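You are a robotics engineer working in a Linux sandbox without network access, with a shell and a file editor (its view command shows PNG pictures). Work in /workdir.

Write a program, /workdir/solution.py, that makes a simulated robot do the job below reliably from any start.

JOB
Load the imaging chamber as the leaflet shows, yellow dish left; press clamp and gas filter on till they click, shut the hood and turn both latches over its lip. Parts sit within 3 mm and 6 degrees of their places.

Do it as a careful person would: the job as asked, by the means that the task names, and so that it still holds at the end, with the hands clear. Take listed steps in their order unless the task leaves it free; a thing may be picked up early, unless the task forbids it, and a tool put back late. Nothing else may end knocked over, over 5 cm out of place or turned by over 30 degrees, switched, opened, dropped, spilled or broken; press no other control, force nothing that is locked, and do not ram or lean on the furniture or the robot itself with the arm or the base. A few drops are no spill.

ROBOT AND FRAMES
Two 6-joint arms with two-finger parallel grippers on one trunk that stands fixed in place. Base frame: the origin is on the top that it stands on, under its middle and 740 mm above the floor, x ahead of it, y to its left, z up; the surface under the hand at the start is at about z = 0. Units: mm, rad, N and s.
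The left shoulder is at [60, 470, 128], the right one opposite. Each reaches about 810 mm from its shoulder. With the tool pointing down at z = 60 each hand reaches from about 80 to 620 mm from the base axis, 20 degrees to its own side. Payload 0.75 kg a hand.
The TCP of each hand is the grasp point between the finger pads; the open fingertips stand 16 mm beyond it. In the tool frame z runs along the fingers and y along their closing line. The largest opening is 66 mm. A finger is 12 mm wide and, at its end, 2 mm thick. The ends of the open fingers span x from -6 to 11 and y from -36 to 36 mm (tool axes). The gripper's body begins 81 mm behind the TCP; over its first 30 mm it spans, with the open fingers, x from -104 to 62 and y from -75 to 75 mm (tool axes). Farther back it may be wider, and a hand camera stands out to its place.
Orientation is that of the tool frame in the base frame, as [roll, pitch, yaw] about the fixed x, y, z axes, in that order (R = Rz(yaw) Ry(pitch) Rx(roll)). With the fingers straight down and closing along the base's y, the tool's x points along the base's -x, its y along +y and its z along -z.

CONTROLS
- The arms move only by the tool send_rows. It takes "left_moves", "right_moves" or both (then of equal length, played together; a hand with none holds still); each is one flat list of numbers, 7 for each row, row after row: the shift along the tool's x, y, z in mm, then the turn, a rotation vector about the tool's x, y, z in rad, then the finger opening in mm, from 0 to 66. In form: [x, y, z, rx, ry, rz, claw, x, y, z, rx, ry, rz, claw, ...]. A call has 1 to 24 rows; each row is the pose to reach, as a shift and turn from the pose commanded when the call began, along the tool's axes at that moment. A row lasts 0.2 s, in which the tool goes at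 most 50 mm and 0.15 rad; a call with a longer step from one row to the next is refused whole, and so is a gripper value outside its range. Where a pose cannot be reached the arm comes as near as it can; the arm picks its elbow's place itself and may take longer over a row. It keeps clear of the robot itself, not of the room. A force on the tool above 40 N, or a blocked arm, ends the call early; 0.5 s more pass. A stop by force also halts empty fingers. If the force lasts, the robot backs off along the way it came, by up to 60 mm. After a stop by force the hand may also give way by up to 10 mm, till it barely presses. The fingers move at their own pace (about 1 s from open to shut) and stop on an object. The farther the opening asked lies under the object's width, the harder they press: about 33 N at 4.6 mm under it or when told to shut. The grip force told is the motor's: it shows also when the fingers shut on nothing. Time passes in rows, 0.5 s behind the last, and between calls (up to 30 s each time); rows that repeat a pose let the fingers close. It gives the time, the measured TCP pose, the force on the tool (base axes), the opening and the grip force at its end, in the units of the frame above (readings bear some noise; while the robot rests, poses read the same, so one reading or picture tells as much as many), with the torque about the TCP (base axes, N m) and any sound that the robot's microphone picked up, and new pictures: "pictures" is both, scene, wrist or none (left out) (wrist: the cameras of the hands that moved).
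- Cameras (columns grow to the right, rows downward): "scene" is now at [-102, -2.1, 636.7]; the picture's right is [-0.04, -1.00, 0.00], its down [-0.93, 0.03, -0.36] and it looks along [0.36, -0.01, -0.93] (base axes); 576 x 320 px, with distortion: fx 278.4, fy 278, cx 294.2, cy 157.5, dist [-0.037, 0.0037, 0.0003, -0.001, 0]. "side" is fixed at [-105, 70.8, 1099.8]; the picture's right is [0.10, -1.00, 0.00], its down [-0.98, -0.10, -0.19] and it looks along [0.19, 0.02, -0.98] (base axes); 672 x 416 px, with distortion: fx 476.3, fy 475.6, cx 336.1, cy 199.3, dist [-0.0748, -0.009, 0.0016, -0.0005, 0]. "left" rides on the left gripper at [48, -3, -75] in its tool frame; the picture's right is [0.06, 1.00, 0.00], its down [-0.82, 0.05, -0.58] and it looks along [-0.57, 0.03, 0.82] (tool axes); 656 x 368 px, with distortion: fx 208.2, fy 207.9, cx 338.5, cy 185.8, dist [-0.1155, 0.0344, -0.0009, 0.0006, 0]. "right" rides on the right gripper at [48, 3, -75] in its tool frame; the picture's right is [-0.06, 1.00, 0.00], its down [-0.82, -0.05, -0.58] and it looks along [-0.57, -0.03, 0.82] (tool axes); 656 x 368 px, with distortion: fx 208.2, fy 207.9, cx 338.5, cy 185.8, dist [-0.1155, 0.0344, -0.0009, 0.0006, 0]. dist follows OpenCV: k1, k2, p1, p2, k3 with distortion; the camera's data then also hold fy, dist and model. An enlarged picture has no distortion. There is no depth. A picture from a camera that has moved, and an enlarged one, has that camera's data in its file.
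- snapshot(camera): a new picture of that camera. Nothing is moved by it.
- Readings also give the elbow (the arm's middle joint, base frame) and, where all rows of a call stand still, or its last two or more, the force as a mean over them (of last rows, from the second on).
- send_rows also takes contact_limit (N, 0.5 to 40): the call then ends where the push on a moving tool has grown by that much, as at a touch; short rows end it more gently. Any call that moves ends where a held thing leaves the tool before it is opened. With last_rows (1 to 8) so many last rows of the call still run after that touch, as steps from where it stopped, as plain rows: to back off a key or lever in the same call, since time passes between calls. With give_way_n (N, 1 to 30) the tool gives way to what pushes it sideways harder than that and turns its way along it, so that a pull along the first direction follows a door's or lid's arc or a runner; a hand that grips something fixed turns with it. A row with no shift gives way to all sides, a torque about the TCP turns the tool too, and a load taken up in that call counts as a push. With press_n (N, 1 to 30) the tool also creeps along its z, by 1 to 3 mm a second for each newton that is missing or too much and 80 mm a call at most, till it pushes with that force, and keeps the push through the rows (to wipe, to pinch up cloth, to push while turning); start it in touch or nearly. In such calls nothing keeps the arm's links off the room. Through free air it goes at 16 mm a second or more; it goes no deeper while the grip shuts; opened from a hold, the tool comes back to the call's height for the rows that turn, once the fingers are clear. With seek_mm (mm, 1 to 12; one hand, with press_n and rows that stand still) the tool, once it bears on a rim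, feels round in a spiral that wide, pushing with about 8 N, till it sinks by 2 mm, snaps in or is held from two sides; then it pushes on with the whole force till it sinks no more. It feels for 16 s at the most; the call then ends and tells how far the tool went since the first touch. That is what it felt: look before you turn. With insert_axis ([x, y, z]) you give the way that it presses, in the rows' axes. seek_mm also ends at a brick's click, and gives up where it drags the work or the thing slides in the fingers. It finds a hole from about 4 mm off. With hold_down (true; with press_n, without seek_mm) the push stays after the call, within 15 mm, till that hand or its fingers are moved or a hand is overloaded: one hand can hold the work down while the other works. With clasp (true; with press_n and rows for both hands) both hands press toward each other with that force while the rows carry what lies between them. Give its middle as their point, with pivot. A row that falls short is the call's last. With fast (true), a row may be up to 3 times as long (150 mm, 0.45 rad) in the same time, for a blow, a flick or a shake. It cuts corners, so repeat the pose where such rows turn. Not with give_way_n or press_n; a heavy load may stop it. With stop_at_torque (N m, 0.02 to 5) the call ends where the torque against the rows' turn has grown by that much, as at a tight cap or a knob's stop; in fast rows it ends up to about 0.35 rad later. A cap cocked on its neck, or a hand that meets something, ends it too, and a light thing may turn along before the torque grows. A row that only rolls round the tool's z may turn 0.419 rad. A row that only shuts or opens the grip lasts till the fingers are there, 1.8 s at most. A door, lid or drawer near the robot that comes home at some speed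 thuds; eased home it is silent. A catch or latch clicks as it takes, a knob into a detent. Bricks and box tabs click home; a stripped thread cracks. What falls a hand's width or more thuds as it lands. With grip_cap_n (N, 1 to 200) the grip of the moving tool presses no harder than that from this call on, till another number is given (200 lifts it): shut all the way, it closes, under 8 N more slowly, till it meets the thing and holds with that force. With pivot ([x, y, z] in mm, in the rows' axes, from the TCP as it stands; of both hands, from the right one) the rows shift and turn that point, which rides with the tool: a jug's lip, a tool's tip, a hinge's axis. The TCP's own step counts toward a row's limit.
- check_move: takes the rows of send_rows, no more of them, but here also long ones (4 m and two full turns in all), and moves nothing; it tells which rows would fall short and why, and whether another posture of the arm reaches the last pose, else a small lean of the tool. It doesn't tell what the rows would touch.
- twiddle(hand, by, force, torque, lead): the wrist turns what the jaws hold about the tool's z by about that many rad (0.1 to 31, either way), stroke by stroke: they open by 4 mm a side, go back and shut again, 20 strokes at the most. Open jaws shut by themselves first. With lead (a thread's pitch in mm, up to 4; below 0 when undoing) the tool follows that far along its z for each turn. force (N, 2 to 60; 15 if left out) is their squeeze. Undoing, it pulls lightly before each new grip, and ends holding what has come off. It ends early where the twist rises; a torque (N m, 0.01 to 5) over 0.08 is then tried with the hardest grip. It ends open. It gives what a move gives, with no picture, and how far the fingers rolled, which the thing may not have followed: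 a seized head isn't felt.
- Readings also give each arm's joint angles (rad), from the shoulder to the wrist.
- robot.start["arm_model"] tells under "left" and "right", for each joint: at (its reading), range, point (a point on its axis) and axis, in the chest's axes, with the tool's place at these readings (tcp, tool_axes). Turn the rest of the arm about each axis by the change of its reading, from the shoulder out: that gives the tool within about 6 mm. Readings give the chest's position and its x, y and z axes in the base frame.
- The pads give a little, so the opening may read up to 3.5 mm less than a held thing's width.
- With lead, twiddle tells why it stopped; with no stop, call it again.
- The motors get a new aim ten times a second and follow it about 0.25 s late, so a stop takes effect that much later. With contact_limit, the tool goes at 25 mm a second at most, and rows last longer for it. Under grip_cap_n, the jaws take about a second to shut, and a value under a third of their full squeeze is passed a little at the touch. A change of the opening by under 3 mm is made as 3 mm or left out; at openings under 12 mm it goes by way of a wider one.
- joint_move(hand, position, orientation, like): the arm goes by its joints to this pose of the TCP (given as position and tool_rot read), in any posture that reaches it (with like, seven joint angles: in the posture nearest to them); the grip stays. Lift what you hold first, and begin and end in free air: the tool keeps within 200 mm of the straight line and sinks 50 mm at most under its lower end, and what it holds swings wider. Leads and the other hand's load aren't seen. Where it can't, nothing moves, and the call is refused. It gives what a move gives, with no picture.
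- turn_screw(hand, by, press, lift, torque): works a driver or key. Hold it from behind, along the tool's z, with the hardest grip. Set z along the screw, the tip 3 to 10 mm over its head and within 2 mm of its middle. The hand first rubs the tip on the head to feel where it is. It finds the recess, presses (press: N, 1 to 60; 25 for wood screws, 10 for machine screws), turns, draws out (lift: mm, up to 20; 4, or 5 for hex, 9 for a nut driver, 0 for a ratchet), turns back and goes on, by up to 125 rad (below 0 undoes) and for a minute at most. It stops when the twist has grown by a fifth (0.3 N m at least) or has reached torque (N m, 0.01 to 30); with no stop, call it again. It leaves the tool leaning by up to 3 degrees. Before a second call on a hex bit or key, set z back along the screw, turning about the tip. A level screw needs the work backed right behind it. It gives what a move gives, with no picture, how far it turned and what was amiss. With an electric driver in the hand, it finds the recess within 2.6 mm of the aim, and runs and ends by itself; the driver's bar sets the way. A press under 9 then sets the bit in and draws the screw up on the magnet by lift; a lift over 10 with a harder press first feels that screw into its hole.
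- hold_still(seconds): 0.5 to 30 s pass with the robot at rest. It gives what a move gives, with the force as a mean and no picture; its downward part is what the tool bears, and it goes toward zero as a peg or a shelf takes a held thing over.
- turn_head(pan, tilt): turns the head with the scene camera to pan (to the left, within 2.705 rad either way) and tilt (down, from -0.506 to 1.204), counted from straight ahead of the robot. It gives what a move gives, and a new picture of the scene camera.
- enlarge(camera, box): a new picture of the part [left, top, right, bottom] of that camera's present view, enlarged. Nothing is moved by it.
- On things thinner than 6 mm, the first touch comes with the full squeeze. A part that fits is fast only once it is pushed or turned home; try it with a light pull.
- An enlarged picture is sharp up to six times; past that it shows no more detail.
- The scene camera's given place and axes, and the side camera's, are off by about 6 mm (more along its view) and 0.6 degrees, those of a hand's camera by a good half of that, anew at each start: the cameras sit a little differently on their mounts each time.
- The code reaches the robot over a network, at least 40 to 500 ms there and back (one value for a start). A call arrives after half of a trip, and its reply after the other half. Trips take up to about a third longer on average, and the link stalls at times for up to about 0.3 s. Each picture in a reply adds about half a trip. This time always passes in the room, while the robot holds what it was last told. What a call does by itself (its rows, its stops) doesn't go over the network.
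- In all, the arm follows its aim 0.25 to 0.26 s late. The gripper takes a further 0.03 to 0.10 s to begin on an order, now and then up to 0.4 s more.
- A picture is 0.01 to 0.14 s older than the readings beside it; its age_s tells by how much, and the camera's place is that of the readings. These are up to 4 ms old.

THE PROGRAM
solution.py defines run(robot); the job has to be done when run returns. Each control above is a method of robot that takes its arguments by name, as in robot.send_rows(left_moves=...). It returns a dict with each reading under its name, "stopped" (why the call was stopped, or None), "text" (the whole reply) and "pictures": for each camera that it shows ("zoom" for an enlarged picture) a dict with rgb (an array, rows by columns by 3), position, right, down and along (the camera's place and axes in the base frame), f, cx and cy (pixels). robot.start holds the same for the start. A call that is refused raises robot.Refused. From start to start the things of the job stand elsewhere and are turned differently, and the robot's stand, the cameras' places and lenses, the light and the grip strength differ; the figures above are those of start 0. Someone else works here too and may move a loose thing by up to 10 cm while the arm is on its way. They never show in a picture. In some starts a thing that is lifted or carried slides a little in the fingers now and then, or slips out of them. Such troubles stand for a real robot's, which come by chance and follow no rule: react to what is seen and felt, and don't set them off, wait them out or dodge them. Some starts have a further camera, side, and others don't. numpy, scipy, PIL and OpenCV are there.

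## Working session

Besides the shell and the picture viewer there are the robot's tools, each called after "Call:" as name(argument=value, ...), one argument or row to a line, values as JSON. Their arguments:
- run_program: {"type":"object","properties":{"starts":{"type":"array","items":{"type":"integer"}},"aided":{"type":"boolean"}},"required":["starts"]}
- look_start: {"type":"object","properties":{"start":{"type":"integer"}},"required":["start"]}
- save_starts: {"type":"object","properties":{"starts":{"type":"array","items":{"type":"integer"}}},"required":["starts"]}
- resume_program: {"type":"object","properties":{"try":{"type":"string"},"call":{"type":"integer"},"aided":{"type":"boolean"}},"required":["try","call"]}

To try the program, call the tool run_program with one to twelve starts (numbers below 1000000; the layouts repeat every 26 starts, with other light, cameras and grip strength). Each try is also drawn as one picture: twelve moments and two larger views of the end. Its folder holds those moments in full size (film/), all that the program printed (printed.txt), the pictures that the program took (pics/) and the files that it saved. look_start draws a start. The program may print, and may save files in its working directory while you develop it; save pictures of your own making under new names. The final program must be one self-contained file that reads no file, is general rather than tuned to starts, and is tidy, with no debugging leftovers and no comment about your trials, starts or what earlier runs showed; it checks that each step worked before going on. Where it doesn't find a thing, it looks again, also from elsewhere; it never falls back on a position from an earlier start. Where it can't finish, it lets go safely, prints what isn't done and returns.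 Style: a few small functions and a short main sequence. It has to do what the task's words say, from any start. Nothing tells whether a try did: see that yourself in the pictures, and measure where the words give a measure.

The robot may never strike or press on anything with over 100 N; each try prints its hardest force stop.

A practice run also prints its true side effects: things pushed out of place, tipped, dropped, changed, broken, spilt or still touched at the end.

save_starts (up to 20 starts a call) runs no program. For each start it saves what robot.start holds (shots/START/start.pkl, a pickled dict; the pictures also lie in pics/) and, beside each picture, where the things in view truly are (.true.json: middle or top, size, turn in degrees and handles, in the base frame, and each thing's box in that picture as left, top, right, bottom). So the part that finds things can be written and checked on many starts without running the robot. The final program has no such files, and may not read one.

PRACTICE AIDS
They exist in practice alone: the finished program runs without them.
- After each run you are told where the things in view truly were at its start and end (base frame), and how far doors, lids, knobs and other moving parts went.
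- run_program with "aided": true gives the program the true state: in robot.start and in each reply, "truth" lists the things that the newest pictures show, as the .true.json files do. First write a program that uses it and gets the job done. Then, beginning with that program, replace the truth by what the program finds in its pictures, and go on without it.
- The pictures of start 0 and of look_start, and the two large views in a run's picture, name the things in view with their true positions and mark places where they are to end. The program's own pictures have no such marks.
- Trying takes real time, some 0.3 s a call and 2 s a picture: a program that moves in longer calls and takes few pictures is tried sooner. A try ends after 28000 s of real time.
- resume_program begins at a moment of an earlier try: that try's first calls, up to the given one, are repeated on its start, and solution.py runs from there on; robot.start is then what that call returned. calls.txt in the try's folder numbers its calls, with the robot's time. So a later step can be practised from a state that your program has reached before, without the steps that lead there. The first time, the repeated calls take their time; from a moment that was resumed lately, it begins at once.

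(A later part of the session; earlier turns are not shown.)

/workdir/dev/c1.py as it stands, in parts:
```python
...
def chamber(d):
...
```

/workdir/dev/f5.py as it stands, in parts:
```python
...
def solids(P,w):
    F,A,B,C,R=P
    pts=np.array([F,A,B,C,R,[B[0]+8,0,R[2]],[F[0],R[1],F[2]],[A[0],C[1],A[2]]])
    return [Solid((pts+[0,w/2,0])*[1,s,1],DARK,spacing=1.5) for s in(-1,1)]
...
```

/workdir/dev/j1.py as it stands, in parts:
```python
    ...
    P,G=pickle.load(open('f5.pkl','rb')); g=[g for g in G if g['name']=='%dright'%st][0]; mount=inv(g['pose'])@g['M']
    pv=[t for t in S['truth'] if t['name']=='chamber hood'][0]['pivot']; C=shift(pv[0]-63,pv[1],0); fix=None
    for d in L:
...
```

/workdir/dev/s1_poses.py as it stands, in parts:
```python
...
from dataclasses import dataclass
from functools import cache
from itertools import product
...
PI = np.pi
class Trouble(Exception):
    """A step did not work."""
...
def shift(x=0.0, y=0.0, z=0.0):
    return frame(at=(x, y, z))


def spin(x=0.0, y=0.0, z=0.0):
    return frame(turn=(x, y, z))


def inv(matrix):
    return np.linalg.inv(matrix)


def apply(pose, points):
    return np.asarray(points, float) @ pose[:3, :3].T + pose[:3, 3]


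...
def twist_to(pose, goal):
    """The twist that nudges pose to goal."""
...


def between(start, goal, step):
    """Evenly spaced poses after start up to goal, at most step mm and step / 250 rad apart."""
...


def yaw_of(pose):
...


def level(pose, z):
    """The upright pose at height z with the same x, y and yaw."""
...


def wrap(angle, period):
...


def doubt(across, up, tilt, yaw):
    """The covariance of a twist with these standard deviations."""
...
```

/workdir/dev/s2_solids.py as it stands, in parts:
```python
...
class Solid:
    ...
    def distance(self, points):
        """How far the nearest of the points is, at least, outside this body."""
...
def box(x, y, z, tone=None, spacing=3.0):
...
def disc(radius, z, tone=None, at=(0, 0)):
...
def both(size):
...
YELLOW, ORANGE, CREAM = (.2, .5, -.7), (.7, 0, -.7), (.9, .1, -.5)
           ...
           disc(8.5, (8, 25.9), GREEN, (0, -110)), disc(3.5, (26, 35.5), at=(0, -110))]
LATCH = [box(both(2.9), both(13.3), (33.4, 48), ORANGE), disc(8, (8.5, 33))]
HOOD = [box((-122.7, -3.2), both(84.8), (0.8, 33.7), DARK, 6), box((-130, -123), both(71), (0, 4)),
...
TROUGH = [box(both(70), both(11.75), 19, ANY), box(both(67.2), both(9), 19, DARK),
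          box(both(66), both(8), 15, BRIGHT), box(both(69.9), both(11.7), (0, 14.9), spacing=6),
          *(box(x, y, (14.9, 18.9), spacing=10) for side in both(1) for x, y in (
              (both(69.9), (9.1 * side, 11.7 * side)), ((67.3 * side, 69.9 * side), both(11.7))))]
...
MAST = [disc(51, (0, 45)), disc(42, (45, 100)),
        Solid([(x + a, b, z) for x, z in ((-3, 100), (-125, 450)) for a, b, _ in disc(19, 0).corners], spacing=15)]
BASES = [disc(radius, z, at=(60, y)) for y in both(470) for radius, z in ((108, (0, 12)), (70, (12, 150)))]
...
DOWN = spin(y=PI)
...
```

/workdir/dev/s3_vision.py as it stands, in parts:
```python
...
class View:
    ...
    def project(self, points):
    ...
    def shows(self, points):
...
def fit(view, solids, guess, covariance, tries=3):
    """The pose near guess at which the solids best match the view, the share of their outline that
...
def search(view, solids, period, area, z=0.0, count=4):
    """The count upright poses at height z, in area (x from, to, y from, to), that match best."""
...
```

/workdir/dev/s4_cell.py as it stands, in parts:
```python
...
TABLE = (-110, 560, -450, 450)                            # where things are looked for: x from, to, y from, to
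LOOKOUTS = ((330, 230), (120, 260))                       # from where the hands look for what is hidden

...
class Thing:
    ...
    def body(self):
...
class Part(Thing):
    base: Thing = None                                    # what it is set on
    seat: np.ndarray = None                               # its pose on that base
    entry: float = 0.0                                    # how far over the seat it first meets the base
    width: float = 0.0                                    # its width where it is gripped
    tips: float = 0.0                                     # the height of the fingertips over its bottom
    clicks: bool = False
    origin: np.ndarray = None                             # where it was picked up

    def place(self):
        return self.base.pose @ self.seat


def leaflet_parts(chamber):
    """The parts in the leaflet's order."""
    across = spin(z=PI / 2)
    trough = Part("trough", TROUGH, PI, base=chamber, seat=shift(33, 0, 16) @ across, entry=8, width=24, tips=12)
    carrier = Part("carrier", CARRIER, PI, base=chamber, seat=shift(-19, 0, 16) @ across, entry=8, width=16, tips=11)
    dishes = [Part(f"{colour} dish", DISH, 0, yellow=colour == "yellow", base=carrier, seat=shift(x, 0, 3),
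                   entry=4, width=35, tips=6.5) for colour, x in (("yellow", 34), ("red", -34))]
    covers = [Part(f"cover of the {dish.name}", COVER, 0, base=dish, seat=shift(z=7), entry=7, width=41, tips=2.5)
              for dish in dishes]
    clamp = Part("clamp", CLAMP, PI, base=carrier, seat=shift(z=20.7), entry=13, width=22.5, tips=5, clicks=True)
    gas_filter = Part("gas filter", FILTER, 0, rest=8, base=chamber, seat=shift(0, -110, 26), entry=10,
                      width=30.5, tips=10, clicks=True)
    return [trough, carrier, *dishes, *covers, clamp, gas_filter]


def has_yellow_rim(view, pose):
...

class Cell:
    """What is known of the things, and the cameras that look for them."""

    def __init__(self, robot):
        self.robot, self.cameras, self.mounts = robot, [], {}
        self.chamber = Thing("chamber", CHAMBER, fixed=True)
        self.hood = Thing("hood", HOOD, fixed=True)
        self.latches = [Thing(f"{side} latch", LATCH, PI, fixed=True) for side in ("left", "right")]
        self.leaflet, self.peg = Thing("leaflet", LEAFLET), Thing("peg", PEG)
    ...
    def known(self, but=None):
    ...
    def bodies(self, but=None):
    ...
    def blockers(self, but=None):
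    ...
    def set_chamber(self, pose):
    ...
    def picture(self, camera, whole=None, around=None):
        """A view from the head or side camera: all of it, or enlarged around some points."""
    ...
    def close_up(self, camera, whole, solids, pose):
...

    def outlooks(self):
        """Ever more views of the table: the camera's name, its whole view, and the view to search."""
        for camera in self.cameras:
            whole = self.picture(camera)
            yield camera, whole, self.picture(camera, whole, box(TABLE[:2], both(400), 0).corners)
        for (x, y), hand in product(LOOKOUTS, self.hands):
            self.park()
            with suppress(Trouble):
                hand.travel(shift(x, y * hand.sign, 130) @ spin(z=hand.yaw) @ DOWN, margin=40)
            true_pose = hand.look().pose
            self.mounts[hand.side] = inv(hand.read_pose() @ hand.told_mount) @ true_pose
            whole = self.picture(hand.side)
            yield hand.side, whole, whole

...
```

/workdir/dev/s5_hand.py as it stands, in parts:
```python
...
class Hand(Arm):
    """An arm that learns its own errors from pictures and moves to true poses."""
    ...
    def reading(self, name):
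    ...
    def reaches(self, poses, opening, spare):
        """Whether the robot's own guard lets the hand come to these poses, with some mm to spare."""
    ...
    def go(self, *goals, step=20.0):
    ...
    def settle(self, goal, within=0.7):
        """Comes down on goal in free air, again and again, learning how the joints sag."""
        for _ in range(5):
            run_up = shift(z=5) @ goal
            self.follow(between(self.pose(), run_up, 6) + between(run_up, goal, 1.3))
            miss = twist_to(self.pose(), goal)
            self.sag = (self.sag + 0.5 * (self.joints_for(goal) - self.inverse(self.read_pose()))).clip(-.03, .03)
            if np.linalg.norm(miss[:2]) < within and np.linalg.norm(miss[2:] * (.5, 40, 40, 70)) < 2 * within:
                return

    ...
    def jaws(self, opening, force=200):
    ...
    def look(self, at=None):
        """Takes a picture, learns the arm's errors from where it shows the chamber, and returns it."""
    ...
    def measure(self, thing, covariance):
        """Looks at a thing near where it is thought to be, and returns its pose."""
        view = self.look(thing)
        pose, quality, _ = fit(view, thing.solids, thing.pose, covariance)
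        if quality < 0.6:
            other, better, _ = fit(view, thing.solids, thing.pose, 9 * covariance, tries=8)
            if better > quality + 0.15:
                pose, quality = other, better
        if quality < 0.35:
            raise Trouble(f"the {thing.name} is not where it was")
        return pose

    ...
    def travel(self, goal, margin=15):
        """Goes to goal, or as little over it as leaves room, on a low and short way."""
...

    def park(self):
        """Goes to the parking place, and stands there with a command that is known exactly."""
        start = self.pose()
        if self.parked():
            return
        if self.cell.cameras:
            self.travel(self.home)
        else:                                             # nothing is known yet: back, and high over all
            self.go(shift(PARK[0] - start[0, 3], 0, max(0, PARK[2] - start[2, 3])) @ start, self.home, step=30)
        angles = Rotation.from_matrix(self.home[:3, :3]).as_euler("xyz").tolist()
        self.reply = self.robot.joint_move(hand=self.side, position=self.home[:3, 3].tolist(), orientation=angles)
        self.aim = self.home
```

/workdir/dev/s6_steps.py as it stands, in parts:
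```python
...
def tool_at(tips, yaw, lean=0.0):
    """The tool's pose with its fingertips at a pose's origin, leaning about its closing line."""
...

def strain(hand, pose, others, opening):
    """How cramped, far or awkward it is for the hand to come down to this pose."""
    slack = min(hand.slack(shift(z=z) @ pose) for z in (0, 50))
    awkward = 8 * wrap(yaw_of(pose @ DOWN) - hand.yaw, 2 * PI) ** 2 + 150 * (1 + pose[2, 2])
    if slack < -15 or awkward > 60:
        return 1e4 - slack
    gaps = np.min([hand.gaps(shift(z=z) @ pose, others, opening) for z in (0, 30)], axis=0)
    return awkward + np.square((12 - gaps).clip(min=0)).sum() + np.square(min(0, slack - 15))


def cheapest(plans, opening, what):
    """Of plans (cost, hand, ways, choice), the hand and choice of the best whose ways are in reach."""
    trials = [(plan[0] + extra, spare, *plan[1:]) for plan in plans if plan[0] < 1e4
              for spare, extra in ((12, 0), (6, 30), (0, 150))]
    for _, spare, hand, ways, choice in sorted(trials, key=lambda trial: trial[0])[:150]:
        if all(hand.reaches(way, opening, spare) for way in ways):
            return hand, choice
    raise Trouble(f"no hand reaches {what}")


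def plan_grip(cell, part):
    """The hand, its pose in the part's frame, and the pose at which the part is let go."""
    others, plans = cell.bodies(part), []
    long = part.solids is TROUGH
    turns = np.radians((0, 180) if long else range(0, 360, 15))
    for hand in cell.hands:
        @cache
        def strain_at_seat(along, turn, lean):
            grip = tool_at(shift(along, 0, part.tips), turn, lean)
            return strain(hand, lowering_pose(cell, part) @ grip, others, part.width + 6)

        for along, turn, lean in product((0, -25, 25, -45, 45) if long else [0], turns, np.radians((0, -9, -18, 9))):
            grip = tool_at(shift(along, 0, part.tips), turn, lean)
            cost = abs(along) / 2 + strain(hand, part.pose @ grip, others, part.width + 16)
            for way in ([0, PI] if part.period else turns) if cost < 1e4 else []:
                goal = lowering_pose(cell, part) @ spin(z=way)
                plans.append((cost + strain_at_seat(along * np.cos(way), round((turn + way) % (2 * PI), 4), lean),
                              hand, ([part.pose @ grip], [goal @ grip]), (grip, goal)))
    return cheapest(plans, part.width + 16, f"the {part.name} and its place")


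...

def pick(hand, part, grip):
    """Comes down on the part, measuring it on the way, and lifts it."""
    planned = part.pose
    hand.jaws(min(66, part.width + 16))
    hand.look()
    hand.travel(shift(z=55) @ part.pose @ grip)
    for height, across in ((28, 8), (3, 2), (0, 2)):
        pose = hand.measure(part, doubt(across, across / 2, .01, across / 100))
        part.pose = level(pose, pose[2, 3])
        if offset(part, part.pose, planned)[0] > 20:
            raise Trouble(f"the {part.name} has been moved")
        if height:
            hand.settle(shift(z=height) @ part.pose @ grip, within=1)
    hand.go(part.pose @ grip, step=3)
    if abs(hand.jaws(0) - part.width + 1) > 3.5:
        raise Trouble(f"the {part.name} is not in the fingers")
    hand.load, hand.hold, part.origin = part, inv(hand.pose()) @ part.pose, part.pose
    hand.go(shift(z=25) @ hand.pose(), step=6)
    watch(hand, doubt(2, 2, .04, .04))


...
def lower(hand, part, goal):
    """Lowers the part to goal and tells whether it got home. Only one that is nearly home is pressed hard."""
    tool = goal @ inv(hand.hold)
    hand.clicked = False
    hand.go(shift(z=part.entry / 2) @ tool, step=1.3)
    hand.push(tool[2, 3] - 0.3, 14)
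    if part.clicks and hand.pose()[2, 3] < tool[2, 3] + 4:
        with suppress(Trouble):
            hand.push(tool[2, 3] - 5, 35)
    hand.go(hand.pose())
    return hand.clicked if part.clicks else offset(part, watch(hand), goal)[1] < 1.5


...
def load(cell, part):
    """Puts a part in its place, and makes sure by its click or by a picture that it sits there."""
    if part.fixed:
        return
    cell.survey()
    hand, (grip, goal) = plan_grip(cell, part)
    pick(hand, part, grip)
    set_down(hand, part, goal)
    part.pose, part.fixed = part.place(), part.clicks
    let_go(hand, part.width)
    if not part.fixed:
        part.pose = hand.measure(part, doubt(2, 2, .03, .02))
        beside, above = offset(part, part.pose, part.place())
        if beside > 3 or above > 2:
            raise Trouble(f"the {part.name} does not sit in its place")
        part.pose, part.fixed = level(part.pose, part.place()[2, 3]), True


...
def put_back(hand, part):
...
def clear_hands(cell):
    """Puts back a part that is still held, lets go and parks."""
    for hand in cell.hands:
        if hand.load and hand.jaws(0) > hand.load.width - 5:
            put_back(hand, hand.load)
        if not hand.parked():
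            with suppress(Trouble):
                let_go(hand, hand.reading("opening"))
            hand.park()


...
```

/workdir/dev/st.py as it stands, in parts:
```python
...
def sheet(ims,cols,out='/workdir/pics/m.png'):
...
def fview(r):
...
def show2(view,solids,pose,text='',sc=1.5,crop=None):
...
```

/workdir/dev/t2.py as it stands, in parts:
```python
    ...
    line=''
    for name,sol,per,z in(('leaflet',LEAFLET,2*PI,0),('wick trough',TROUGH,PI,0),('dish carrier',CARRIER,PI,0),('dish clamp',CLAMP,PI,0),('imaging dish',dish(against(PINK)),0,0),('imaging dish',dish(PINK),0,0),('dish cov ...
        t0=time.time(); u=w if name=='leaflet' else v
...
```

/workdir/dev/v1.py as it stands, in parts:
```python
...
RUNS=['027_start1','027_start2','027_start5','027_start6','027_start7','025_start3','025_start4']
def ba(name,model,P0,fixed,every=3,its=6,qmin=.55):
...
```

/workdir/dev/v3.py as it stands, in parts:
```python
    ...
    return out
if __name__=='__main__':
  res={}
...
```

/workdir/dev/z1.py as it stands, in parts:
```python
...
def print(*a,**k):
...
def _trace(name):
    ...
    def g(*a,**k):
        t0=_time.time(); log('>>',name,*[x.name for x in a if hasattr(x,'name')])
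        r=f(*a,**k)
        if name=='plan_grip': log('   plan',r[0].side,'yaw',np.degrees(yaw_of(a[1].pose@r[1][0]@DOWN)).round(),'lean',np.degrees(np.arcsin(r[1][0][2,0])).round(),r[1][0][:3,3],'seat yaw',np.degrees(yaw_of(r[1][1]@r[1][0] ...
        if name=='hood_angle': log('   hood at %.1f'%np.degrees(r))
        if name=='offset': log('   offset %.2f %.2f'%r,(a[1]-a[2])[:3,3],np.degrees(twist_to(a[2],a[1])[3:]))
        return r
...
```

View /workdir/runs/031_start10/fit_228.jpg

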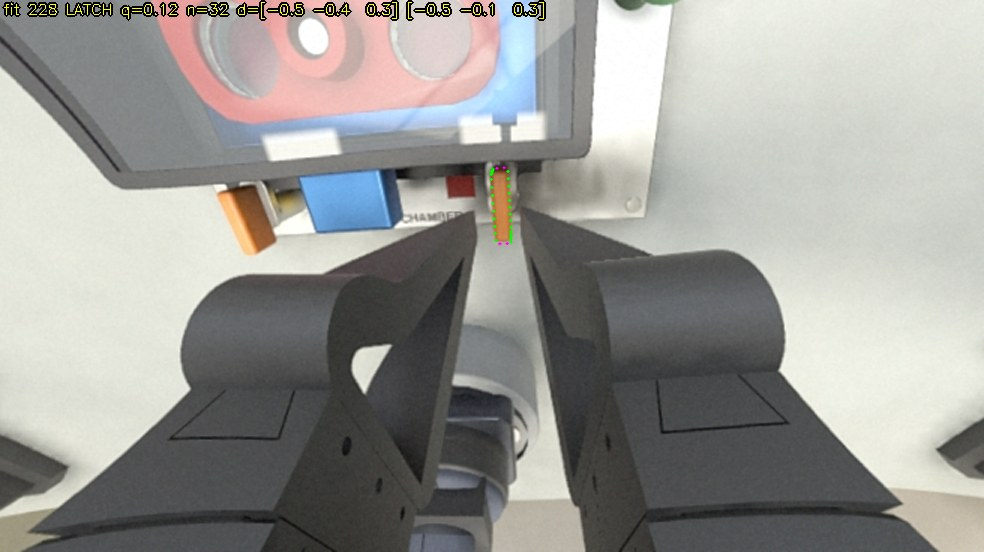

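```bash
cd /workdir/dev; cat > v5.py <<'EOF'
import v1
from v1 import *
v1.RUNS[:]=['031_start10','031_start12','031_start26','031_start29','031_start30']
ba('LATCH',lambda p:[box(both(p.w), both(p.l), (p.z0, 48), ORANGE,1.2), disc(8, (8.5, 32))],dict(w=2.9,l=13.3,z0=33.4),[],every=1,qmin=.4)
ims=[]
M=[box(both(2.9), both(13.3), (33.4, 48), ORANGE,1.2), disc(8, (8.5, 33))]
for run in v1.RUNS[:3]:
    L=pickle.load(open(f'../runs/{run}/fits.pkl','rb'))
    for i,r in enumerate(L):
        if r['name']=='LATCH' and r['cov'][0,0]<1:
            v=fview(r); p,q,_=fit(v,M,r['guess'],r['cov']); ims.append(show2(v,M,p,'%d %.2f'%(i,q),sc=5,crop=(v.project(apply(p,(0,0,40)))[0],(380,380))))
sheet(ims,4)
EOF
python3 v5.py
```

```text
LATCH 031_start10 5 {'w': 3.14, 'l': 12.81, 'z0': 32.96} dz 0.24
LATCH 031_start12 4 {'w': 3.14, 'l': 12.71, 'z0': 32.49} dz 3.01
LATCH 031_start26 5 {'w': 3.11, 'l': 12.37, 'z0': 31.9} dz 4.21
LATCH 031_start29 4 {'w': 3.1, 'l': 12.78, 'z0': 32.56} dz 2.96
LATCH 031_start30 4 {'w': 3.03, 'l': 12.86, 'z0': 32.6} dz 3.11
MEAN {'w': 3.11, 'l': 12.78, 'z0': 32.56}
```

View /workdir/pics/m.png

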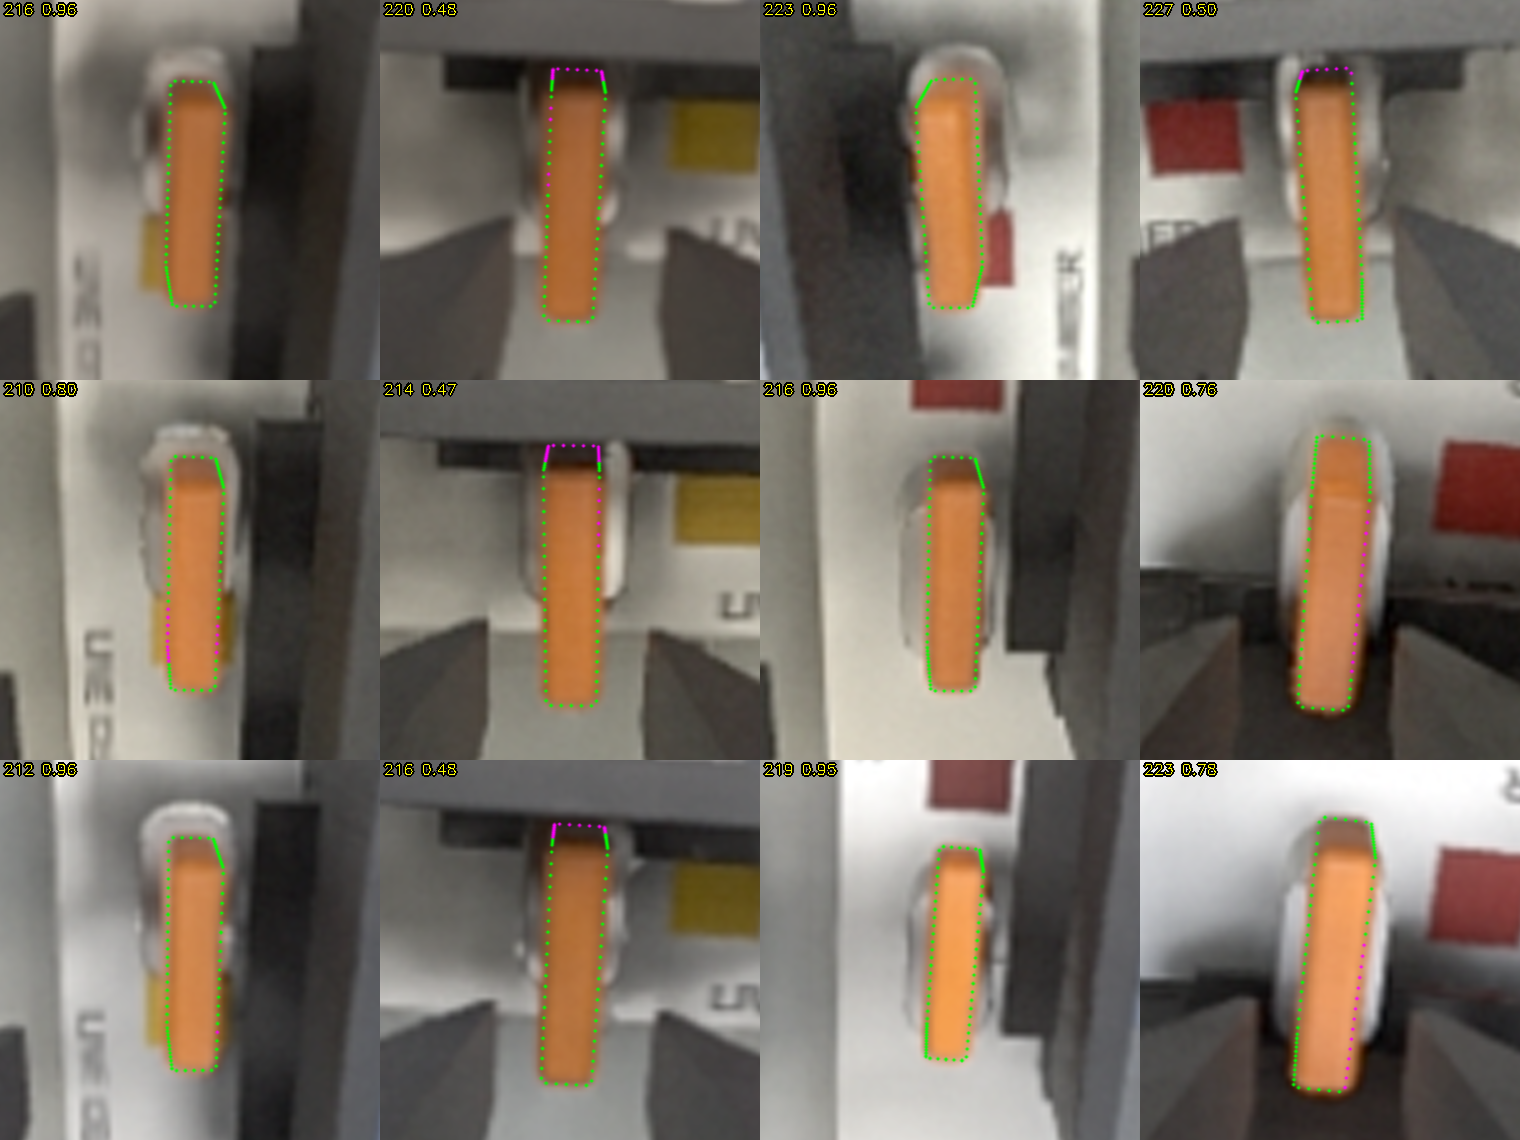

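```bash
cd /workdir/dev; ls ../shots; python3 - <<'EOF'
s=open('s2_solids.py').read()
s=s.replace("box(both(2.9), both(13.3), (33.4, 48), ORANGE)","box(both(3.05), both(13.4), (33.4, 48), ORANGE, 1.5)")
open('s2_solids.py','w').write(s)
s=open('s6_steps.py').read()
a=s.index('def strain('); b=s.index('def pick(')
s=s[:a]+'''def strain(hand, pose, others, opening):
    """How cramped, far or awkward it is for the hand to come down to this pose; infinite if it cannot."""
    slack = min(hand.slack(shift(z=z) @ pose) for z in (0, 50))
    awkward = 8 * wrap(yaw_of(pose @ DOWN) - hand.yaw, 2 * PI) ** 2 + 150 * (1 + pose[2, 2])
    if slack < -15 or awkward > 70:
        return np.inf
    gaps = np.min([hand.gaps(shift(z=z) @ pose, others, opening) for z in (0, 25, 50)], axis=0)
    if gaps.min() < LEAST:
        return np.inf
    return awkward + np.square((12 - gaps).clip(min=0)).sum() + np.square(min(0, slack - 15))
LEAST = -100

def cheapest(plans, opening, what):
    """Of plans (cost, hand, ways, choice), the hand and choice of the best whose ways are in reach."""
    trials = [(plan[0] + extra, spare, *plan[1:]) for plan in plans if plan[0] < np.inf
              for spare, extra in ((12, 0), (6, 30), (0, 150))]
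    for _, spare, hand, ways, choice in sorted(trials, key=lambda trial: trial[0])[:150]:
        if all(hand.reaches(way, opening, spare) for way in ways):
            return hand, choice
    raise Trouble(f"no hand reaches {what}")


def grips(part):
    """The ways to take a part: how far along it, the turn about it, the lean, and the sideways roll of the hand."""
    leans = np.radians((0, -9, -18, 9))
    if part.solids is TROUGH:
        return product((0, -25, 25, -45, 45), (0, PI), leans, np.radians((0, -10, 10, -20, 20)))
    return product([0], np.radians(range(0, 360, 15)), leans, [0])


def lowering_pose(part):
    """The part's pose as it is let go. The trough leans forward, to keep the gripper off the hood."""
    return part.place() @ shift(z=2) @ spin(x=np.radians(-11)) if part.solids is TROUGH else part.place()


def plan_grip(cell, part):
    """The hand, its pose on the lying part, its pose on the lifted part, and the pose at which the part is let go."""
    others, plans = cell.bodies(part), []

    @cache
    def strain_at_seat(hand, along, turn, lean):
        grip = tool_at(shift(along, 0, part.tips), turn, lean)
        return strain(hand, lowering_pose(part) @ grip, others, part.width + 6)

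    for hand, (along, turn, lean, roll) in product(cell.hands, grips(part)):
        grip, hold = (tool_at(shift(along, 0, part.tips) @ spin(x=angle), turn, lean) for angle in (roll, 0))
        cost = abs(along) / 2 + 150 * abs(roll) + strain(hand, part.pose @ grip, others, part.width + 16)
        cost += sum(60 for failed in part.tried if np.abs(failed - part.pose @ grip).max() < 10
                    and np.linalg.norm(twist_to(failed, part.pose @ grip)[3:]) < 0.2)
        for way in np.radians(range(0, 360, 180 if part.period else 15)) if cost < np.inf else []:
            goal = lowering_pose(part) @ spin(z=way)
            seating = strain_at_seat(hand, along * np.cos(way), round((turn + way) % (2 * PI), 4), lean)
            plans.append((cost + seating, hand, ([part.pose @ grip], [goal @ hold]), (grip, hold, goal)))
    return cheapest(plans, part.width + 16, f"the {part.name} and its place")


'''+s[b:]
open('s6_steps.py','w').write(s)
s=open('s4_cell.py').read()
s=s.replace("    origin: np.ndarray = None                             # where it was picked up\n","    origin: np.ndarray = None                             # where it was picked up\n    tried: tuple = ()                                     # the tool's poses at earlier grips\n")
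open('s4_cell.py','w').write(s)
EOF
cat > w1.py <<'EOF'
from st import *
import re
class Fake:
    def __init__(s): s.start=pickle.load(open('/workdir/shots/3/start.pkl','rb'))
Hand.reaches=lambda h,poses,opening,spare: min(h.gaps(p,MAST,opening).min() for p in poses)>11+spare*.7
def layouts():
    out={}
    for f in sorted(glob.glob('/workdir/shots/*/pics')):
        seen={}
        for j in glob.glob(f+'/*.true.json'):
            d=json.load(open(j))
            for t in (d if isinstance(d,list) else d['things']): seen[(t['name'],round(t['centre'][0]/8),round(t['centre'][1]/8))]=t
        out[int(f.split('/')[-2])]=list(seen.values())
    return out
def make(things):
    cell=Cell(Fake()); g=lambda n:[t for t in things if t['name']==n]
    P=lambda t,z=0,a=0: shift(*t['centre'][:2],z)@spin(z=np.radians(t['yaw']+a))
    pv=g('chamber hood')[0]['pivot']; cell.set_chamber(shift(pv[0]-63,pv[1]))
    cell.leaflet.pose=P(g('leaflet')[0],0,90); cell.peg.pose=P(g('gas filter')[0]); cell.cameras=['scene']
    src=g('wick trough')+g('dish carrier')+g('imaging dish')[:2]+g('dish cover')[:2]+g('dish clamp')+g('gas filter')
    for p,t in zip(cell.parts,src): p.pose=P(t,p.rest)
    return cell
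def report(cell,part):
    t0=time.time(); hand,(grip,hold,goal)=plan_grip(cell,part); names=[(th.name,s) for th in cell.known(part) for s in th.body() if not s.flat]+[('robot',s) for s in MAST+BASES]
    txt=''
    for pose,op in ((part.pose@grip,part.width+16),(goal@hold,part.width+6)):
        g=np.min([hand.gaps(shift(z=z)@pose,[s for _,s in names],op) for z in (0,25,50)],0)
        txt+=' | y%4.0f tilt%3.0f gap%5.1f %-10s sl%4.0f'%(np.degrees(yaw_of(pose@DOWN)),np.degrees(np.arccos(-pose[2,2]+1e-9*pose[2,2])),g.min(),names[g.argmin()][0][:10],min(hand.slack(shift(z=z)@pose) for z in (0,50)))
    return '%-9s %s%s %.1fs'%(part.name[:9],hand.side[0],txt,time.time()-t0)
if __name__=='__main__':
    for n,things in sorted(layouts().items()):
        if n>12: continue
        cell=make(things); print('--',n)
        for part in cell.parts:
            print(report(cell,part)); part.pose,part.fixed=part.place(),True
EOF
python3 w1.py
```

```text
0
1
10
11
12
2
3
4
5
6
7
8
9
-- 0
trough    l | y -84 tilt  0 gap 25.0 hood       sl  44 | y -90 tilt 11 gap  2.6 chamber    sl  57 0.3s
carrier   l | y -97 tilt  0 gap 40.1 robot      sl  42 | y -90 tilt  0 gap  3.1 chamber    sl  65 0.4s
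yellow di r | y  93 tilt  9 gap 31.7 cover of t sl  23 | y  90 tilt  9 gap  1.6 chamber    sl  25 0.5s
red dish  r | y  78 tilt  9 gap 21.9 robot      sl  33 | y  75 tilt  9 gap  1.6 chamber    sl  62 1.0s
cover of  r | y  93 tilt  9 gap 36.6 cover of t sl  27 | y  75 tilt  9 gap  4.6 chamber    sl  24 0.7s
cover of  r | y  89 tilt  0 gap 59.4 peg        sl  41 | y  90 tilt  0 gap  4.6 chamber    sl  56 0.5s
clamp     l | y -57 tilt  0 gap 38.9 robot      sl  39 | y -90 tilt  0 gap  6.1 carrier    sl  69 0.5s
gas filte r | y 119 tilt  0 gap 10.0 peg        sl  60 | y  90 tilt  0 gap 10.1 chamber    sl  73 0.6s
-- 1
trough    l | y -86 tilt  0 gap 19.5 hood       sl  46 | y -90 tilt 11 gap  2.6 chamber    sl  71 0.3s
carrier   l | y -93 tilt  0 gap 31.3 clamp      sl  41 | y -90 tilt  0 gap  3.1 chamber    sl  74 0.4s
yellow di r | y  90 tilt  0 gap 36.6 cover of t sl  39 | y  90 tilt  0 gap  1.6 chamber    sl  40 0.5s
red dish  r | y  70 tilt 18 gap 21.7 chamber    sl  17 | y  75 tilt 18 gap  1.6 chamber    sl  29 1.0s
cover of  r | y  91 tilt  0 gap 31.3 cover of t sl  42 | y  90 tilt  0 gap  4.6 chamber    sl  39 0.6s
cover of  r | y  97 tilt  0 gap 58.0 peg        sl  41 | y  90 tilt  0 gap  4.6 chamber    sl  75 0.5s
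clamp     l | y -87 tilt  0 gap 65.3 robot      sl  38 | y -90 tilt  0 gap  6.1 carrier    sl  78 0.4s
gas filte r | y  94 tilt  0 gap 10.0 peg        sl  53 | y  90 tilt  0 gap 10.1 chamber    sl  65 0.5s
-- 2
trough    l | y -92 tilt  0 gap 17.4 hood       sl  44 | y -90 tilt 11 gap  2.6 chamber    sl  61 0.3s
carrier   l | y -92 tilt  0 gap 64.4 robot      sl  41 | y -75 tilt  0 gap  3.1 chamber    sl  65 0.4s
yellow di r | y  95 tilt  9 gap 56.1 red dish   sl  23 | y  90 tilt  9 gap  1.6 chamber    sl  25 0.4s
red dish  r | y  95 tilt  9 gap 21.0 robot      sl  29 | y  75 tilt  9 gap  1.6 chamber    sl  62 0.9s
cover of  l | y -86 tilt  9 gap 28.9 chamber    sl  24 | y -60 tilt  9 gap  4.6 chamber    sl  41 1.0s
cover of  r | y  93 tilt  0 gap 25.9 gas filter sl  42 | y  90 tilt  0 gap  4.6 chamber    sl  56 0.6s
clamp     l | y -70 tilt  0 gap 55.3 chamber    sl  39 | y -90 tilt  0 gap  6.1 carrier    sl  69 0.5s
gas filte r | y  84 tilt  0 gap 10.0 peg        sl  56 | y  90 tilt  0 gap 10.1 chamber    sl  73 0.5s
-- 3
trough    l | y -97 tilt  0 gap 23.2 carrier    sl  43 | y -90 tilt 11 gap  2.6 chamber    sl  72 0.3s
carrier   l | y -89 tilt  0 gap 75.0 left latch sl  43 | y -90 tilt  0 gap  3.1 chamber    sl  76 0.4s
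yellow di r | y  92 tilt  0 gap 43.6 red dish   sl  41 | y  90 tilt  0 gap  1.6 chamber    sl  30 0.5s
red dish  r | y  92 tilt  0 gap 39.0 cover of t sl  40 | y  90 tilt  0 gap  1.6 chamber    sl  77 0.5s
cover of  r | y  89 tilt  0 gap 33.0 chamber    sl  47 | y  90 tilt  0 gap  4.6 chamber    sl  29 0.6s
cover of  r | y  84 tilt  0 gap 34.3 gas filter sl  39 | y  90 tilt  0 gap  4.6 chamber    sl  78 0.5s
clamp     l | y -75 tilt  0 gap 44.5 robot      sl  42 | y -90 tilt  0 gap  6.1 carrier    sl  76 0.5s
gas filte r | y  97 tilt  0 gap 10.0 peg        sl  55 | y  90 tilt  0 gap 10.1 chamber    sl  67 0.5s
-- 4
trough    l | y -81 tilt  0 gap 30.8 hood       sl  42 | y -90 tilt 11 gap  2.6 chamber    sl  61 0.3s
carrier   l | y -81 tilt  0 gap 44.7 robot      sl  42 | y -90 tilt  0 gap  3.1 chamber    sl  65 0.4s
yellow di r | y  92 tilt  9 gap 52.6 red dish   sl  23 | y  90 tilt  9 gap  1.6 chamber    sl  25 0.4s
red dish  r | y  86 tilt  0 gap 22.3 robot      sl  44 | y  90 tilt  0 gap  1.6 chamber    sl  57 0.6s
cover of  l | y -83 tilt  9 gap 35.4 chamber    sl  15 | y -60 tilt  9 gap  4.6 chamber    sl  41 0.9s
cover of  r | y  88 tilt  0 gap 60.4 peg        sl  40 | y  90 tilt  0 gap  4.6 chamber    sl  56 0.6s
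clamp     l | y -94 tilt  0 gap 48.6 robot      sl  39 | y -90 tilt  0 gap  6.1 carrier    sl  69 0.5s
gas filte r | y  90 tilt  0 gap 10.0 peg        sl  61 | y  90 tilt  0 gap 10.1 chamber    sl  73 0.5s
-- 5
trough    l | y -70 tilt  0 gap 41.2 hood       sl  50 | y -90 tilt 11 gap  2.6 chamber    sl  72 0.4s
carrier   l | y-103 tilt  0 gap 75.0 left latch sl  42 | y -90 tilt  0 gap  3.1 chamber    sl  76 0.4s
yellow di r | y  90 tilt  0 gap 34.9 red dish   sl  40 | y  90 tilt  0 gap  1.6 chamber    sl  30 0.5s
red dish  r | y  86 tilt  9 gap 34.6 robot      sl  26 | y  75 tilt  9 gap  1.6 chamber    sl  54 0.7s
cover of  r | y  89 tilt  0 gap 36.4 cover of t sl  45 | y  90 tilt  0 gap  4.6 chamber    sl  29 0.6s
cover of  r | y  85 tilt  0 gap 45.3 hood       sl  46 | y  90 tilt  0 gap  4.6 chamber    sl  78 0.6s
clamp     l | y -97 tilt  9 gap 22.4 robot      sl  28 | y -90 tilt  9 gap  6.1 carrier    sl  58 0.7s
gas filte r | y  89 tilt  0 gap 10.0 peg        sl  66 | y  90 tilt  0 gap 10.1 chamber    sl  67 0.5s
-- 6
trough    l | y -90 tilt  0 gap 20.6 hood       sl  44 | y -90 tilt 11 gap  2.6 chamber    sl  61 0.3s
carrier   l | y -82 tilt  0 gap 46.6 clamp      sl  41 | y -90 tilt  0 gap  3.1 chamber    sl  65 0.4s
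yellow di r | y  96 tilt  9 gap 60.8 robot      sl  23 | y  90 tilt  9 gap  1.6 chamber    sl  25 0.4s
red dish  r | y  88 tilt  0 gap 29.0 robot      sl  52 | y  90 tilt  0 gap  1.6 chamber    sl  57 1.1s
cover of  r | y  93 tilt  9 gap 19.2 gas filter sl  33 | y  75 tilt  9 gap  4.6 chamber    sl  24 0.7s
cover of  r | y  89 tilt  0 gap 25.5 gas filter sl  42 | y  90 tilt  0 gap  4.6 chamber    sl  56 0.6s
clamp     l | y -59 tilt  0 gap 34.5 robot      sl  39 | y -90 tilt  0 gap  6.1 carrier    sl  69 0.5s
gas filte r | y  89 tilt  0 gap 10.0 peg        sl  59 | y  90 tilt  0 gap 10.1 chamber    sl  73 0.5s
-- 7
trough    l | y -87 tilt  0 gap 22.4 leaflet    sl  47 | y -90 tilt 11 gap  2.6 chamber    sl  72 0.3s
carrier   l | y -86 tilt  0 gap 72.6 hood       sl  43 | y-105 tilt  0 gap  3.1 chamber    sl  76 0.4s
yellow di r | y  95 tilt  0 gap 29.7 robot      sl  40 | y  90 tilt  0 gap  1.6 chamber    sl  30 0.5s
red dish  r | y  89 tilt  9 gap 15.7 chamber    sl  32 | y  75 tilt  9 gap  1.6 chamber    sl  54 1.1s
cover of  r | y  96 tilt  0 gap 31.8 cover of t sl  46 | y  90 tilt  0 gap  4.6 chamber    sl  29 0.5s
cover of  r | y  88 tilt  0 gap 77.4 robot      sl  38 | y  90 tilt  0 gap  4.6 chamber    sl  78 0.6s
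clamp     l | y -83 tilt  0 gap 69.0 left latch sl  39 | y -90 tilt  0 gap  6.1 carrier    sl  76 0.5s
gas filte r | y  84 tilt  0 gap 10.0 peg        sl  66 | y  90 tilt  0 gap 10.1 chamber    sl  67 0.5s
-- 8
trough    l | y -91 tilt  0 gap 11.5 hood       sl  49 | y -90 tilt 11 gap  2.6 chamber    sl  72 0.4s
carrier   l | y -87 tilt  0 gap 71.5 hood       sl  43 | y -90 tilt  0 gap  3.1 chamber    sl  76 0.4s
yellow di r | y  90 tilt  0 gap 64.3 robot      sl  39 | y  90 tilt  0 gap  1.6 chamber    sl  30 0.5s
red dish  r | y  97 tilt  0 gap 24.3 robot      sl  44 | y  90 tilt  0 gap  1.6 chamber    sl  77 0.6s
cover of  r | y  90 tilt  0 gap 30.1 cover of t sl  48 | y  90 tilt  0 gap  4.6 chamber    sl  29 0.7s
cover of  r | y  95 tilt  9 gap 11.2 gas filter sl  40 | y  60 tilt  9 gap  4.6 chamber    sl  55 0.6s
clamp     l | y -75 tilt  0 gap 69.0 left latch sl  38 | y -90 tilt  0 gap  6.1 carrier    sl  76 0.5s
gas filte r | y  91 tilt  0 gap 10.0 peg        sl  66 | y  90 tilt  0 gap 10.1 chamber    sl  67 0.5s
-- 9
trough    l | y -79 tilt  0 gap 23.0 carrier    sl  42 | y -90 tilt 11 gap  2.6 chamber    sl  61 0.3s
carrier   l | y -97 tilt  0 gap 42.3 robot      sl  42 | y -90 tilt  0 gap  3.1 chamber    sl  65 0.4s
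yellow di r | y  85 tilt  9 gap 37.3 robot      sl  26 | y  90 tilt  9 gap  1.6 chamber    sl  25 0.5s
red dish  r | y  96 tilt  0 gap 12.6 cover of t sl  48 | y  90 tilt  0 gap  1.6 chamber    sl  57 0.8s
cover of  r | y  90 tilt  9 gap 49.4 peg        sl  27 | y  75 tilt  9 gap  4.6 chamber    sl  24 0.7s
cover of  r | y  77 tilt 18 gap 17.7 robot      sl  14 | y  45 tilt 18 gap  4.6 chamber    sl  50 1.2s
clamp     l | y -76 tilt  0 gap 30.7 chamber    sl  41 | y -90 tilt  0 gap  6.1 carrier    sl  69 0.5s
gas filte r | y  88 tilt  0 gap 10.0 peg        sl  53 | y  90 tilt  0 gap 10.1 chamber    sl  73 0.5s
-- 10
trough    l | y -83 tilt  0 gap 27.0 hood       sl  49 | y -90 tilt 11 gap  2.6 chamber    sl  72 0.3s
carrier   l | y -82 tilt  0 gap 54.9 clamp      sl  42 | y -90 tilt  0 gap  3.1 chamber    sl  76 0.4s
yellow di r | y  77 tilt  0 gap 24.4 chamber    sl  48 | y  90 tilt  0 gap  1.6 chamber    sl  30 0.8s
red dish  r | y  87 tilt  0 gap 38.0 cover of t sl  40 | y  90 tilt  0 gap  1.6 chamber    sl  77 0.5s
cover of  r | y  92 tilt  0 gap 29.3 chamber    sl  47 | y  90 tilt  0 gap  4.6 chamber    sl  29 0.6s
cover of  r | y  88 tilt  0 gap 41.5 robot      sl  38 | y  90 tilt  0 gap  4.6 chamber    sl  78 0.6s
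clamp     l | y-105 tilt  0 gap 60.7 chamber    sl  40 | y -90 tilt  0 gap  6.1 carrier    sl  76 0.5s
gas filte r | y  90 tilt  0 gap 10.0 peg        sl  50 | y  90 tilt  0 gap 10.1 chamber    sl  67 0.5s
-- 11
trough    l | y -83 tilt 10 gap 14.1 hood       sl  46 | y -90 tilt 11 gap  2.6 chamber    sl  72 0.4s
carrier   l | y -81 tilt  0 gap 60.9 hood       sl  44 | y -90 tilt  0 gap  3.1 chamber    sl  76 0.4s
yellow di r | y  96 tilt  0 gap 41.7 red dish   sl  39 | y  90 tilt  0 gap  1.6 chamber    sl  30 0.5s
red dish  r | y  97 tilt  0 gap 46.6 chamber    sl  43 | y  90 tilt  0 gap  1.6 chamber    sl  77 0.6s
cover of  r | y  85 tilt  0 gap 20.5 hood       sl  47 | y  90 tilt  0 gap  4.6 chamber    sl  29 0.5s
cover of  r | y  91 tilt  0 gap 51.6 peg        sl  46 | y  90 tilt  0 gap  4.6 chamber    sl  78 0.6s
clamp     l | y-100 tilt  0 gap 75.6 robot      sl  39 | y -90 tilt  0 gap  6.1 carrier    sl  76 0.5s
gas filte r | y  62 tilt  0 gap 10.0 peg        sl  61 | y  90 tilt  0 gap 10.1 chamber    sl  67 0.5s
-- 12
trough    l | y -92 tilt  0 gap 16.3 leaflet    sl  51 | y -90 tilt 11 gap  2.6 chamber    sl  66 0.3s
carrier   l | y -81 tilt  0 gap 61.4 clamp      sl  44 | y -90 tilt  0 gap  3.1 chamber    sl  76 0.4s
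yellow di r | y  89 tilt  0 gap 22.5 cover of t sl  39 | y  90 tilt  0 gap  1.6 chamber    sl  30 0.5s
red dish  r | y  93 tilt  0 gap 40.1 robot      sl  42 | y  90 tilt  0 gap  1.6 chamber    sl  77 0.6s
cover of  r | y 109 tilt 18 gap 10.0 chamber    sl  16 | y  75 tilt 18 gap  4.6 chamber    sl  44 1.0s
cover of  r | y  86 tilt  0 gap 76.3 robot      sl  38 | y  90 tilt  0 gap  4.6 chamber    sl  78 0.5s
clamp     l | y -73 tilt  0 gap 65.3 chamber    sl  40 | y -90 tilt  0 gap  6.1 carrier    sl  76 0.4s
gas filte r | y  77 tilt  0 gap 10.0 peg        sl  66 | y  90 tilt  0 gap 10.1 chamber    sl  67 0.5s
```

```bash
cd /workdir/dev; python3 - <<'EOF'
s=open('s6_steps.py').read()
s=s.replace('''    if gaps.min() < LEAST:
        return np.inf
    return awkward + np.square((12 - gaps).clip(min=0)).sum() + np.square(min(0, slack - 15))
LEAST = -100
''','''    cramped = np.square((12 - gaps).clip(min=0)).sum() + 500 * (gaps.min() < 1)
    return awkward + cramped + np.square(min(0, slack - 15)) if gaps.min() > -3 else np.inf

''')
s=s.replace('''        cost += sum(60 for failed in part.tried if np.abs(failed - part.pose @ grip).max() < 10
                    and np.linalg.norm(twist_to(failed, part.pose @ grip)[3:]) < 0.2)
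''','''        cost += 40 * sum(len(between(failed, part.pose @ grip, 20)) == 1 for failed in part.tried)
''')
s=s.replace('''def pick(hand, part, grip):
    """Comes down on the part, measuring it on the way, and lifts it."""
    planned = part.pose
''','''def pick(hand, part, grip, hold):
    """Comes down on the part, measuring it on the way, and lifts it."""
    planned = part.pose
    part.tried += (planned @ grip,)
''')
s=s.replace('''    hand.load, hand.hold, part.origin = part, inv(hand.pose()) @ part.pose, part.pose
''','''    part.origin = part.pose @ grip @ inv(hold)
    hand.load, hand.hold = part, inv(hand.pose()) @ part.origin
''')
s=s.replace('''    hand, (grip, goal) = plan_grip(cell, part)
    pick(hand, part, grip)''','''    hand, (grip, hold, goal) = plan_grip(cell, part)
    pick(hand, part, grip, hold)''')
s=s.replace('''    hand.go(hand.pose())
    part.pose = part.origin
''','''    hand.go(hand.pose())
''')
s=s.replace('''        if hand.load and hand.jaws(0) > hand.load.width - 5:
            put_back(hand, hand.load)
''','''        if hand.load:
            if hand.jaws(0) > hand.load.width - 5:
                put_back(hand, hand.load)
            hand.load.pose = None
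''')
open('s6_steps.py','w').write(s)

s=open('s5_hand.py').read()
s=s.replace('''            miss = twist_to(self.pose(), goal)
''','''            if self.reading("wrist_force")[2] > 15:
                raise Trouble(f"something is in the way of the {self.side} hand")
            miss = twist_to(self.pose(), goal)
''')
s=s.replace('''        if quality < 0.35:
            raise Trouble(f"the {thing.name} is not where it was")''','''        if quality < 0.35:
            thing.pose = thing.pose if thing.fixed else None
            raise Trouble(f"the {thing.name} is not where it was")''')
open('s5_hand.py','w').write(s)

s=open('s4_cell.py').read()
s=s.replace("LOOKOUTS = ((330, 230), (120, 260)) ","LOOKOUTS = ((390, 70), (280, 260), (100, 240)) ").replace("                       # from where the hands","            # from where the hands")
a=s.index('    def outlooks(self):')
s=s[:a]+'''    def park(self):
        for hand in self.hands:
            hand.park()

    def outlooks(self, thing):
        """Ever more views of the table, each with a way to look closer at the thing in some pose."""
        for camera in self.cameras:
            whole = self.picture(camera)
            wide = whole if thing is self.leaflet else self.close_up(camera, whole, TABLE_TOP, np.eye(4))
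            wide.blockers = self.blockers(self.peg)
            yield wide, partial(self.close_up, camera, whole, thing.solids)
        for (x, y), hand in product(LOOKOUTS, self.hands):
            self.park()
            hand.jaws(66)
            with suppress(Trouble):
                hand.travel(shift(x, y * hand.sign, 130) @ spin(z=hand.yaw) @ DOWN, margin=25)
            view = hand.look(self.peg)
            yield view, lambda pose: view

    def find(self, thing):
        """Looks for a loose thing all over the table."""
        thing.pose = None
        for wide, closer in self.outlooks(thing):
            for guess in search(wide, thing.solids, thing.period, TABLE, thing.rest, 5):
                view = closer(guess)
                view.blockers = wide.blockers
                pose, quality, _ = fit(view, thing.solids, guess, doubt(4, 1.5, .004, .04))
                if quality > 0.55 and thing.yellow in (None, has_yellow_rim(view, pose)):
                    thing.pose = level(pose, thing.rest)
                    return self.park()
        raise Trouble(f"the {thing.name} is not found")

    def survey(self):
        """Finds each loose thing, unless the head camera shows it where it was, or cannot see that place."""
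        whole = self.picture("scene")
        wide = self.close_up("scene", whole, TABLE_TOP, np.eye(4))
        for thing in [self.leaflet, *self.parts]:
            view = whole if thing is self.leaflet else wide
            view.blockers = self.blockers(thing)
            if thing.pose is None or not thing.fixed and is_gone(view, thing):
                self.find(thing)
            if thing.rest and not thing.fixed:
                self.peg.pose = level(thing.pose, 0)

'''
s=s.replace('''class Cell:''','''def is_gone(view, thing):
    in_sight = view.shows(apply(thing.pose, thing.solids[0].corners)).mean() > 0.5
    return in_sight and fit(view, thing.solids, thing.pose, doubt(1.5, .5, .003, .01), tries=1)[1] < 0.35


class Cell:''')
s=s.replace("LOOKOUTS =","TABLE_TOP = [box(TABLE[:2], both(400), 0, spacing=900)]\nLOOKOUTS =")
open('s4_cell.py','w').write(s)
s=open('s1_poses.py').read()
s=s.replace("from functools import cache","from functools import cache, partial")
open('s1_poses.py','w').write(s)
s=open('z1.py').read()
s=s.replace("yaw_of(r[1][1]@r[1][0]@DOWN)","yaw_of(r[1][2]@r[1][1]@DOWN)")
open('z1.py','w').write(s)
EOF
cat > w2.py <<'EOF'
from w1 import *
rng=np.random.default_rng(int(sys.argv[1])); L=layouts(); bad=0; n=0
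for it in range(int(sys.argv[2])):
    k=int(rng.integers(13)); cell=make(L[k]); i=int(rng.integers(8)); part=cell.parts[i]
    for p in cell.parts[:i]: p.pose,p.fixed=p.place(),True
    p0=part.pose
    for _ in range(200):
        a=rng.uniform(0,2*PI); part.pose=shift(*rng.uniform(40,100)*np.array([np.cos(a),np.sin(a)]))@p0@spin(z=rng.uniform(-.4,.4))
        if part.rest: cell.peg.pose=level(part.pose,0)
        pts=np.vstack([s.points for s in part.body()]); pts=np.r_[pts,pts*(1,1,0)+(0,0,4)]
        if min(s.distance(pts) for s in MAST+BASES+[s for t in cell.known(part) if not(part.rest and t is cell.peg) for s in t.body()] if not s.flat)>10: break
    n+=1
    try:
        r=report(cell,part); g=float(re.search(r'gap\s*([-\d.]+)',r)[1]); sl=float(re.search(r'sl\s*([-\d.]+)',r)[1])
        if g<6 or sl<5: print(k,part.pose[:2,3].round(),r)
    except Trouble as e: print(k,part.pose[:2,3].round(),'chamber',cell.chamber.pose[:2,3],'FAIL',e)
print(n)
EOF
(OMP_NUM_THREADS=1 python3 w2.py 1 250 > /tmp/a1 &); OMP_NUM_THREADS=1 python3 w2.py 2 250; sleep 10; cat /tmp/a1
```

```text
250
11 [363.  42.] chamber [215.  20.] FAIL no hand reaches the trough and its place
11 [371.  48.] trough    l | y -71 tilt 20 gap -1.7 hood       sl -12 | y -90 tilt 11 gap  2.6 chamber    sl  55 0.6s
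250
```

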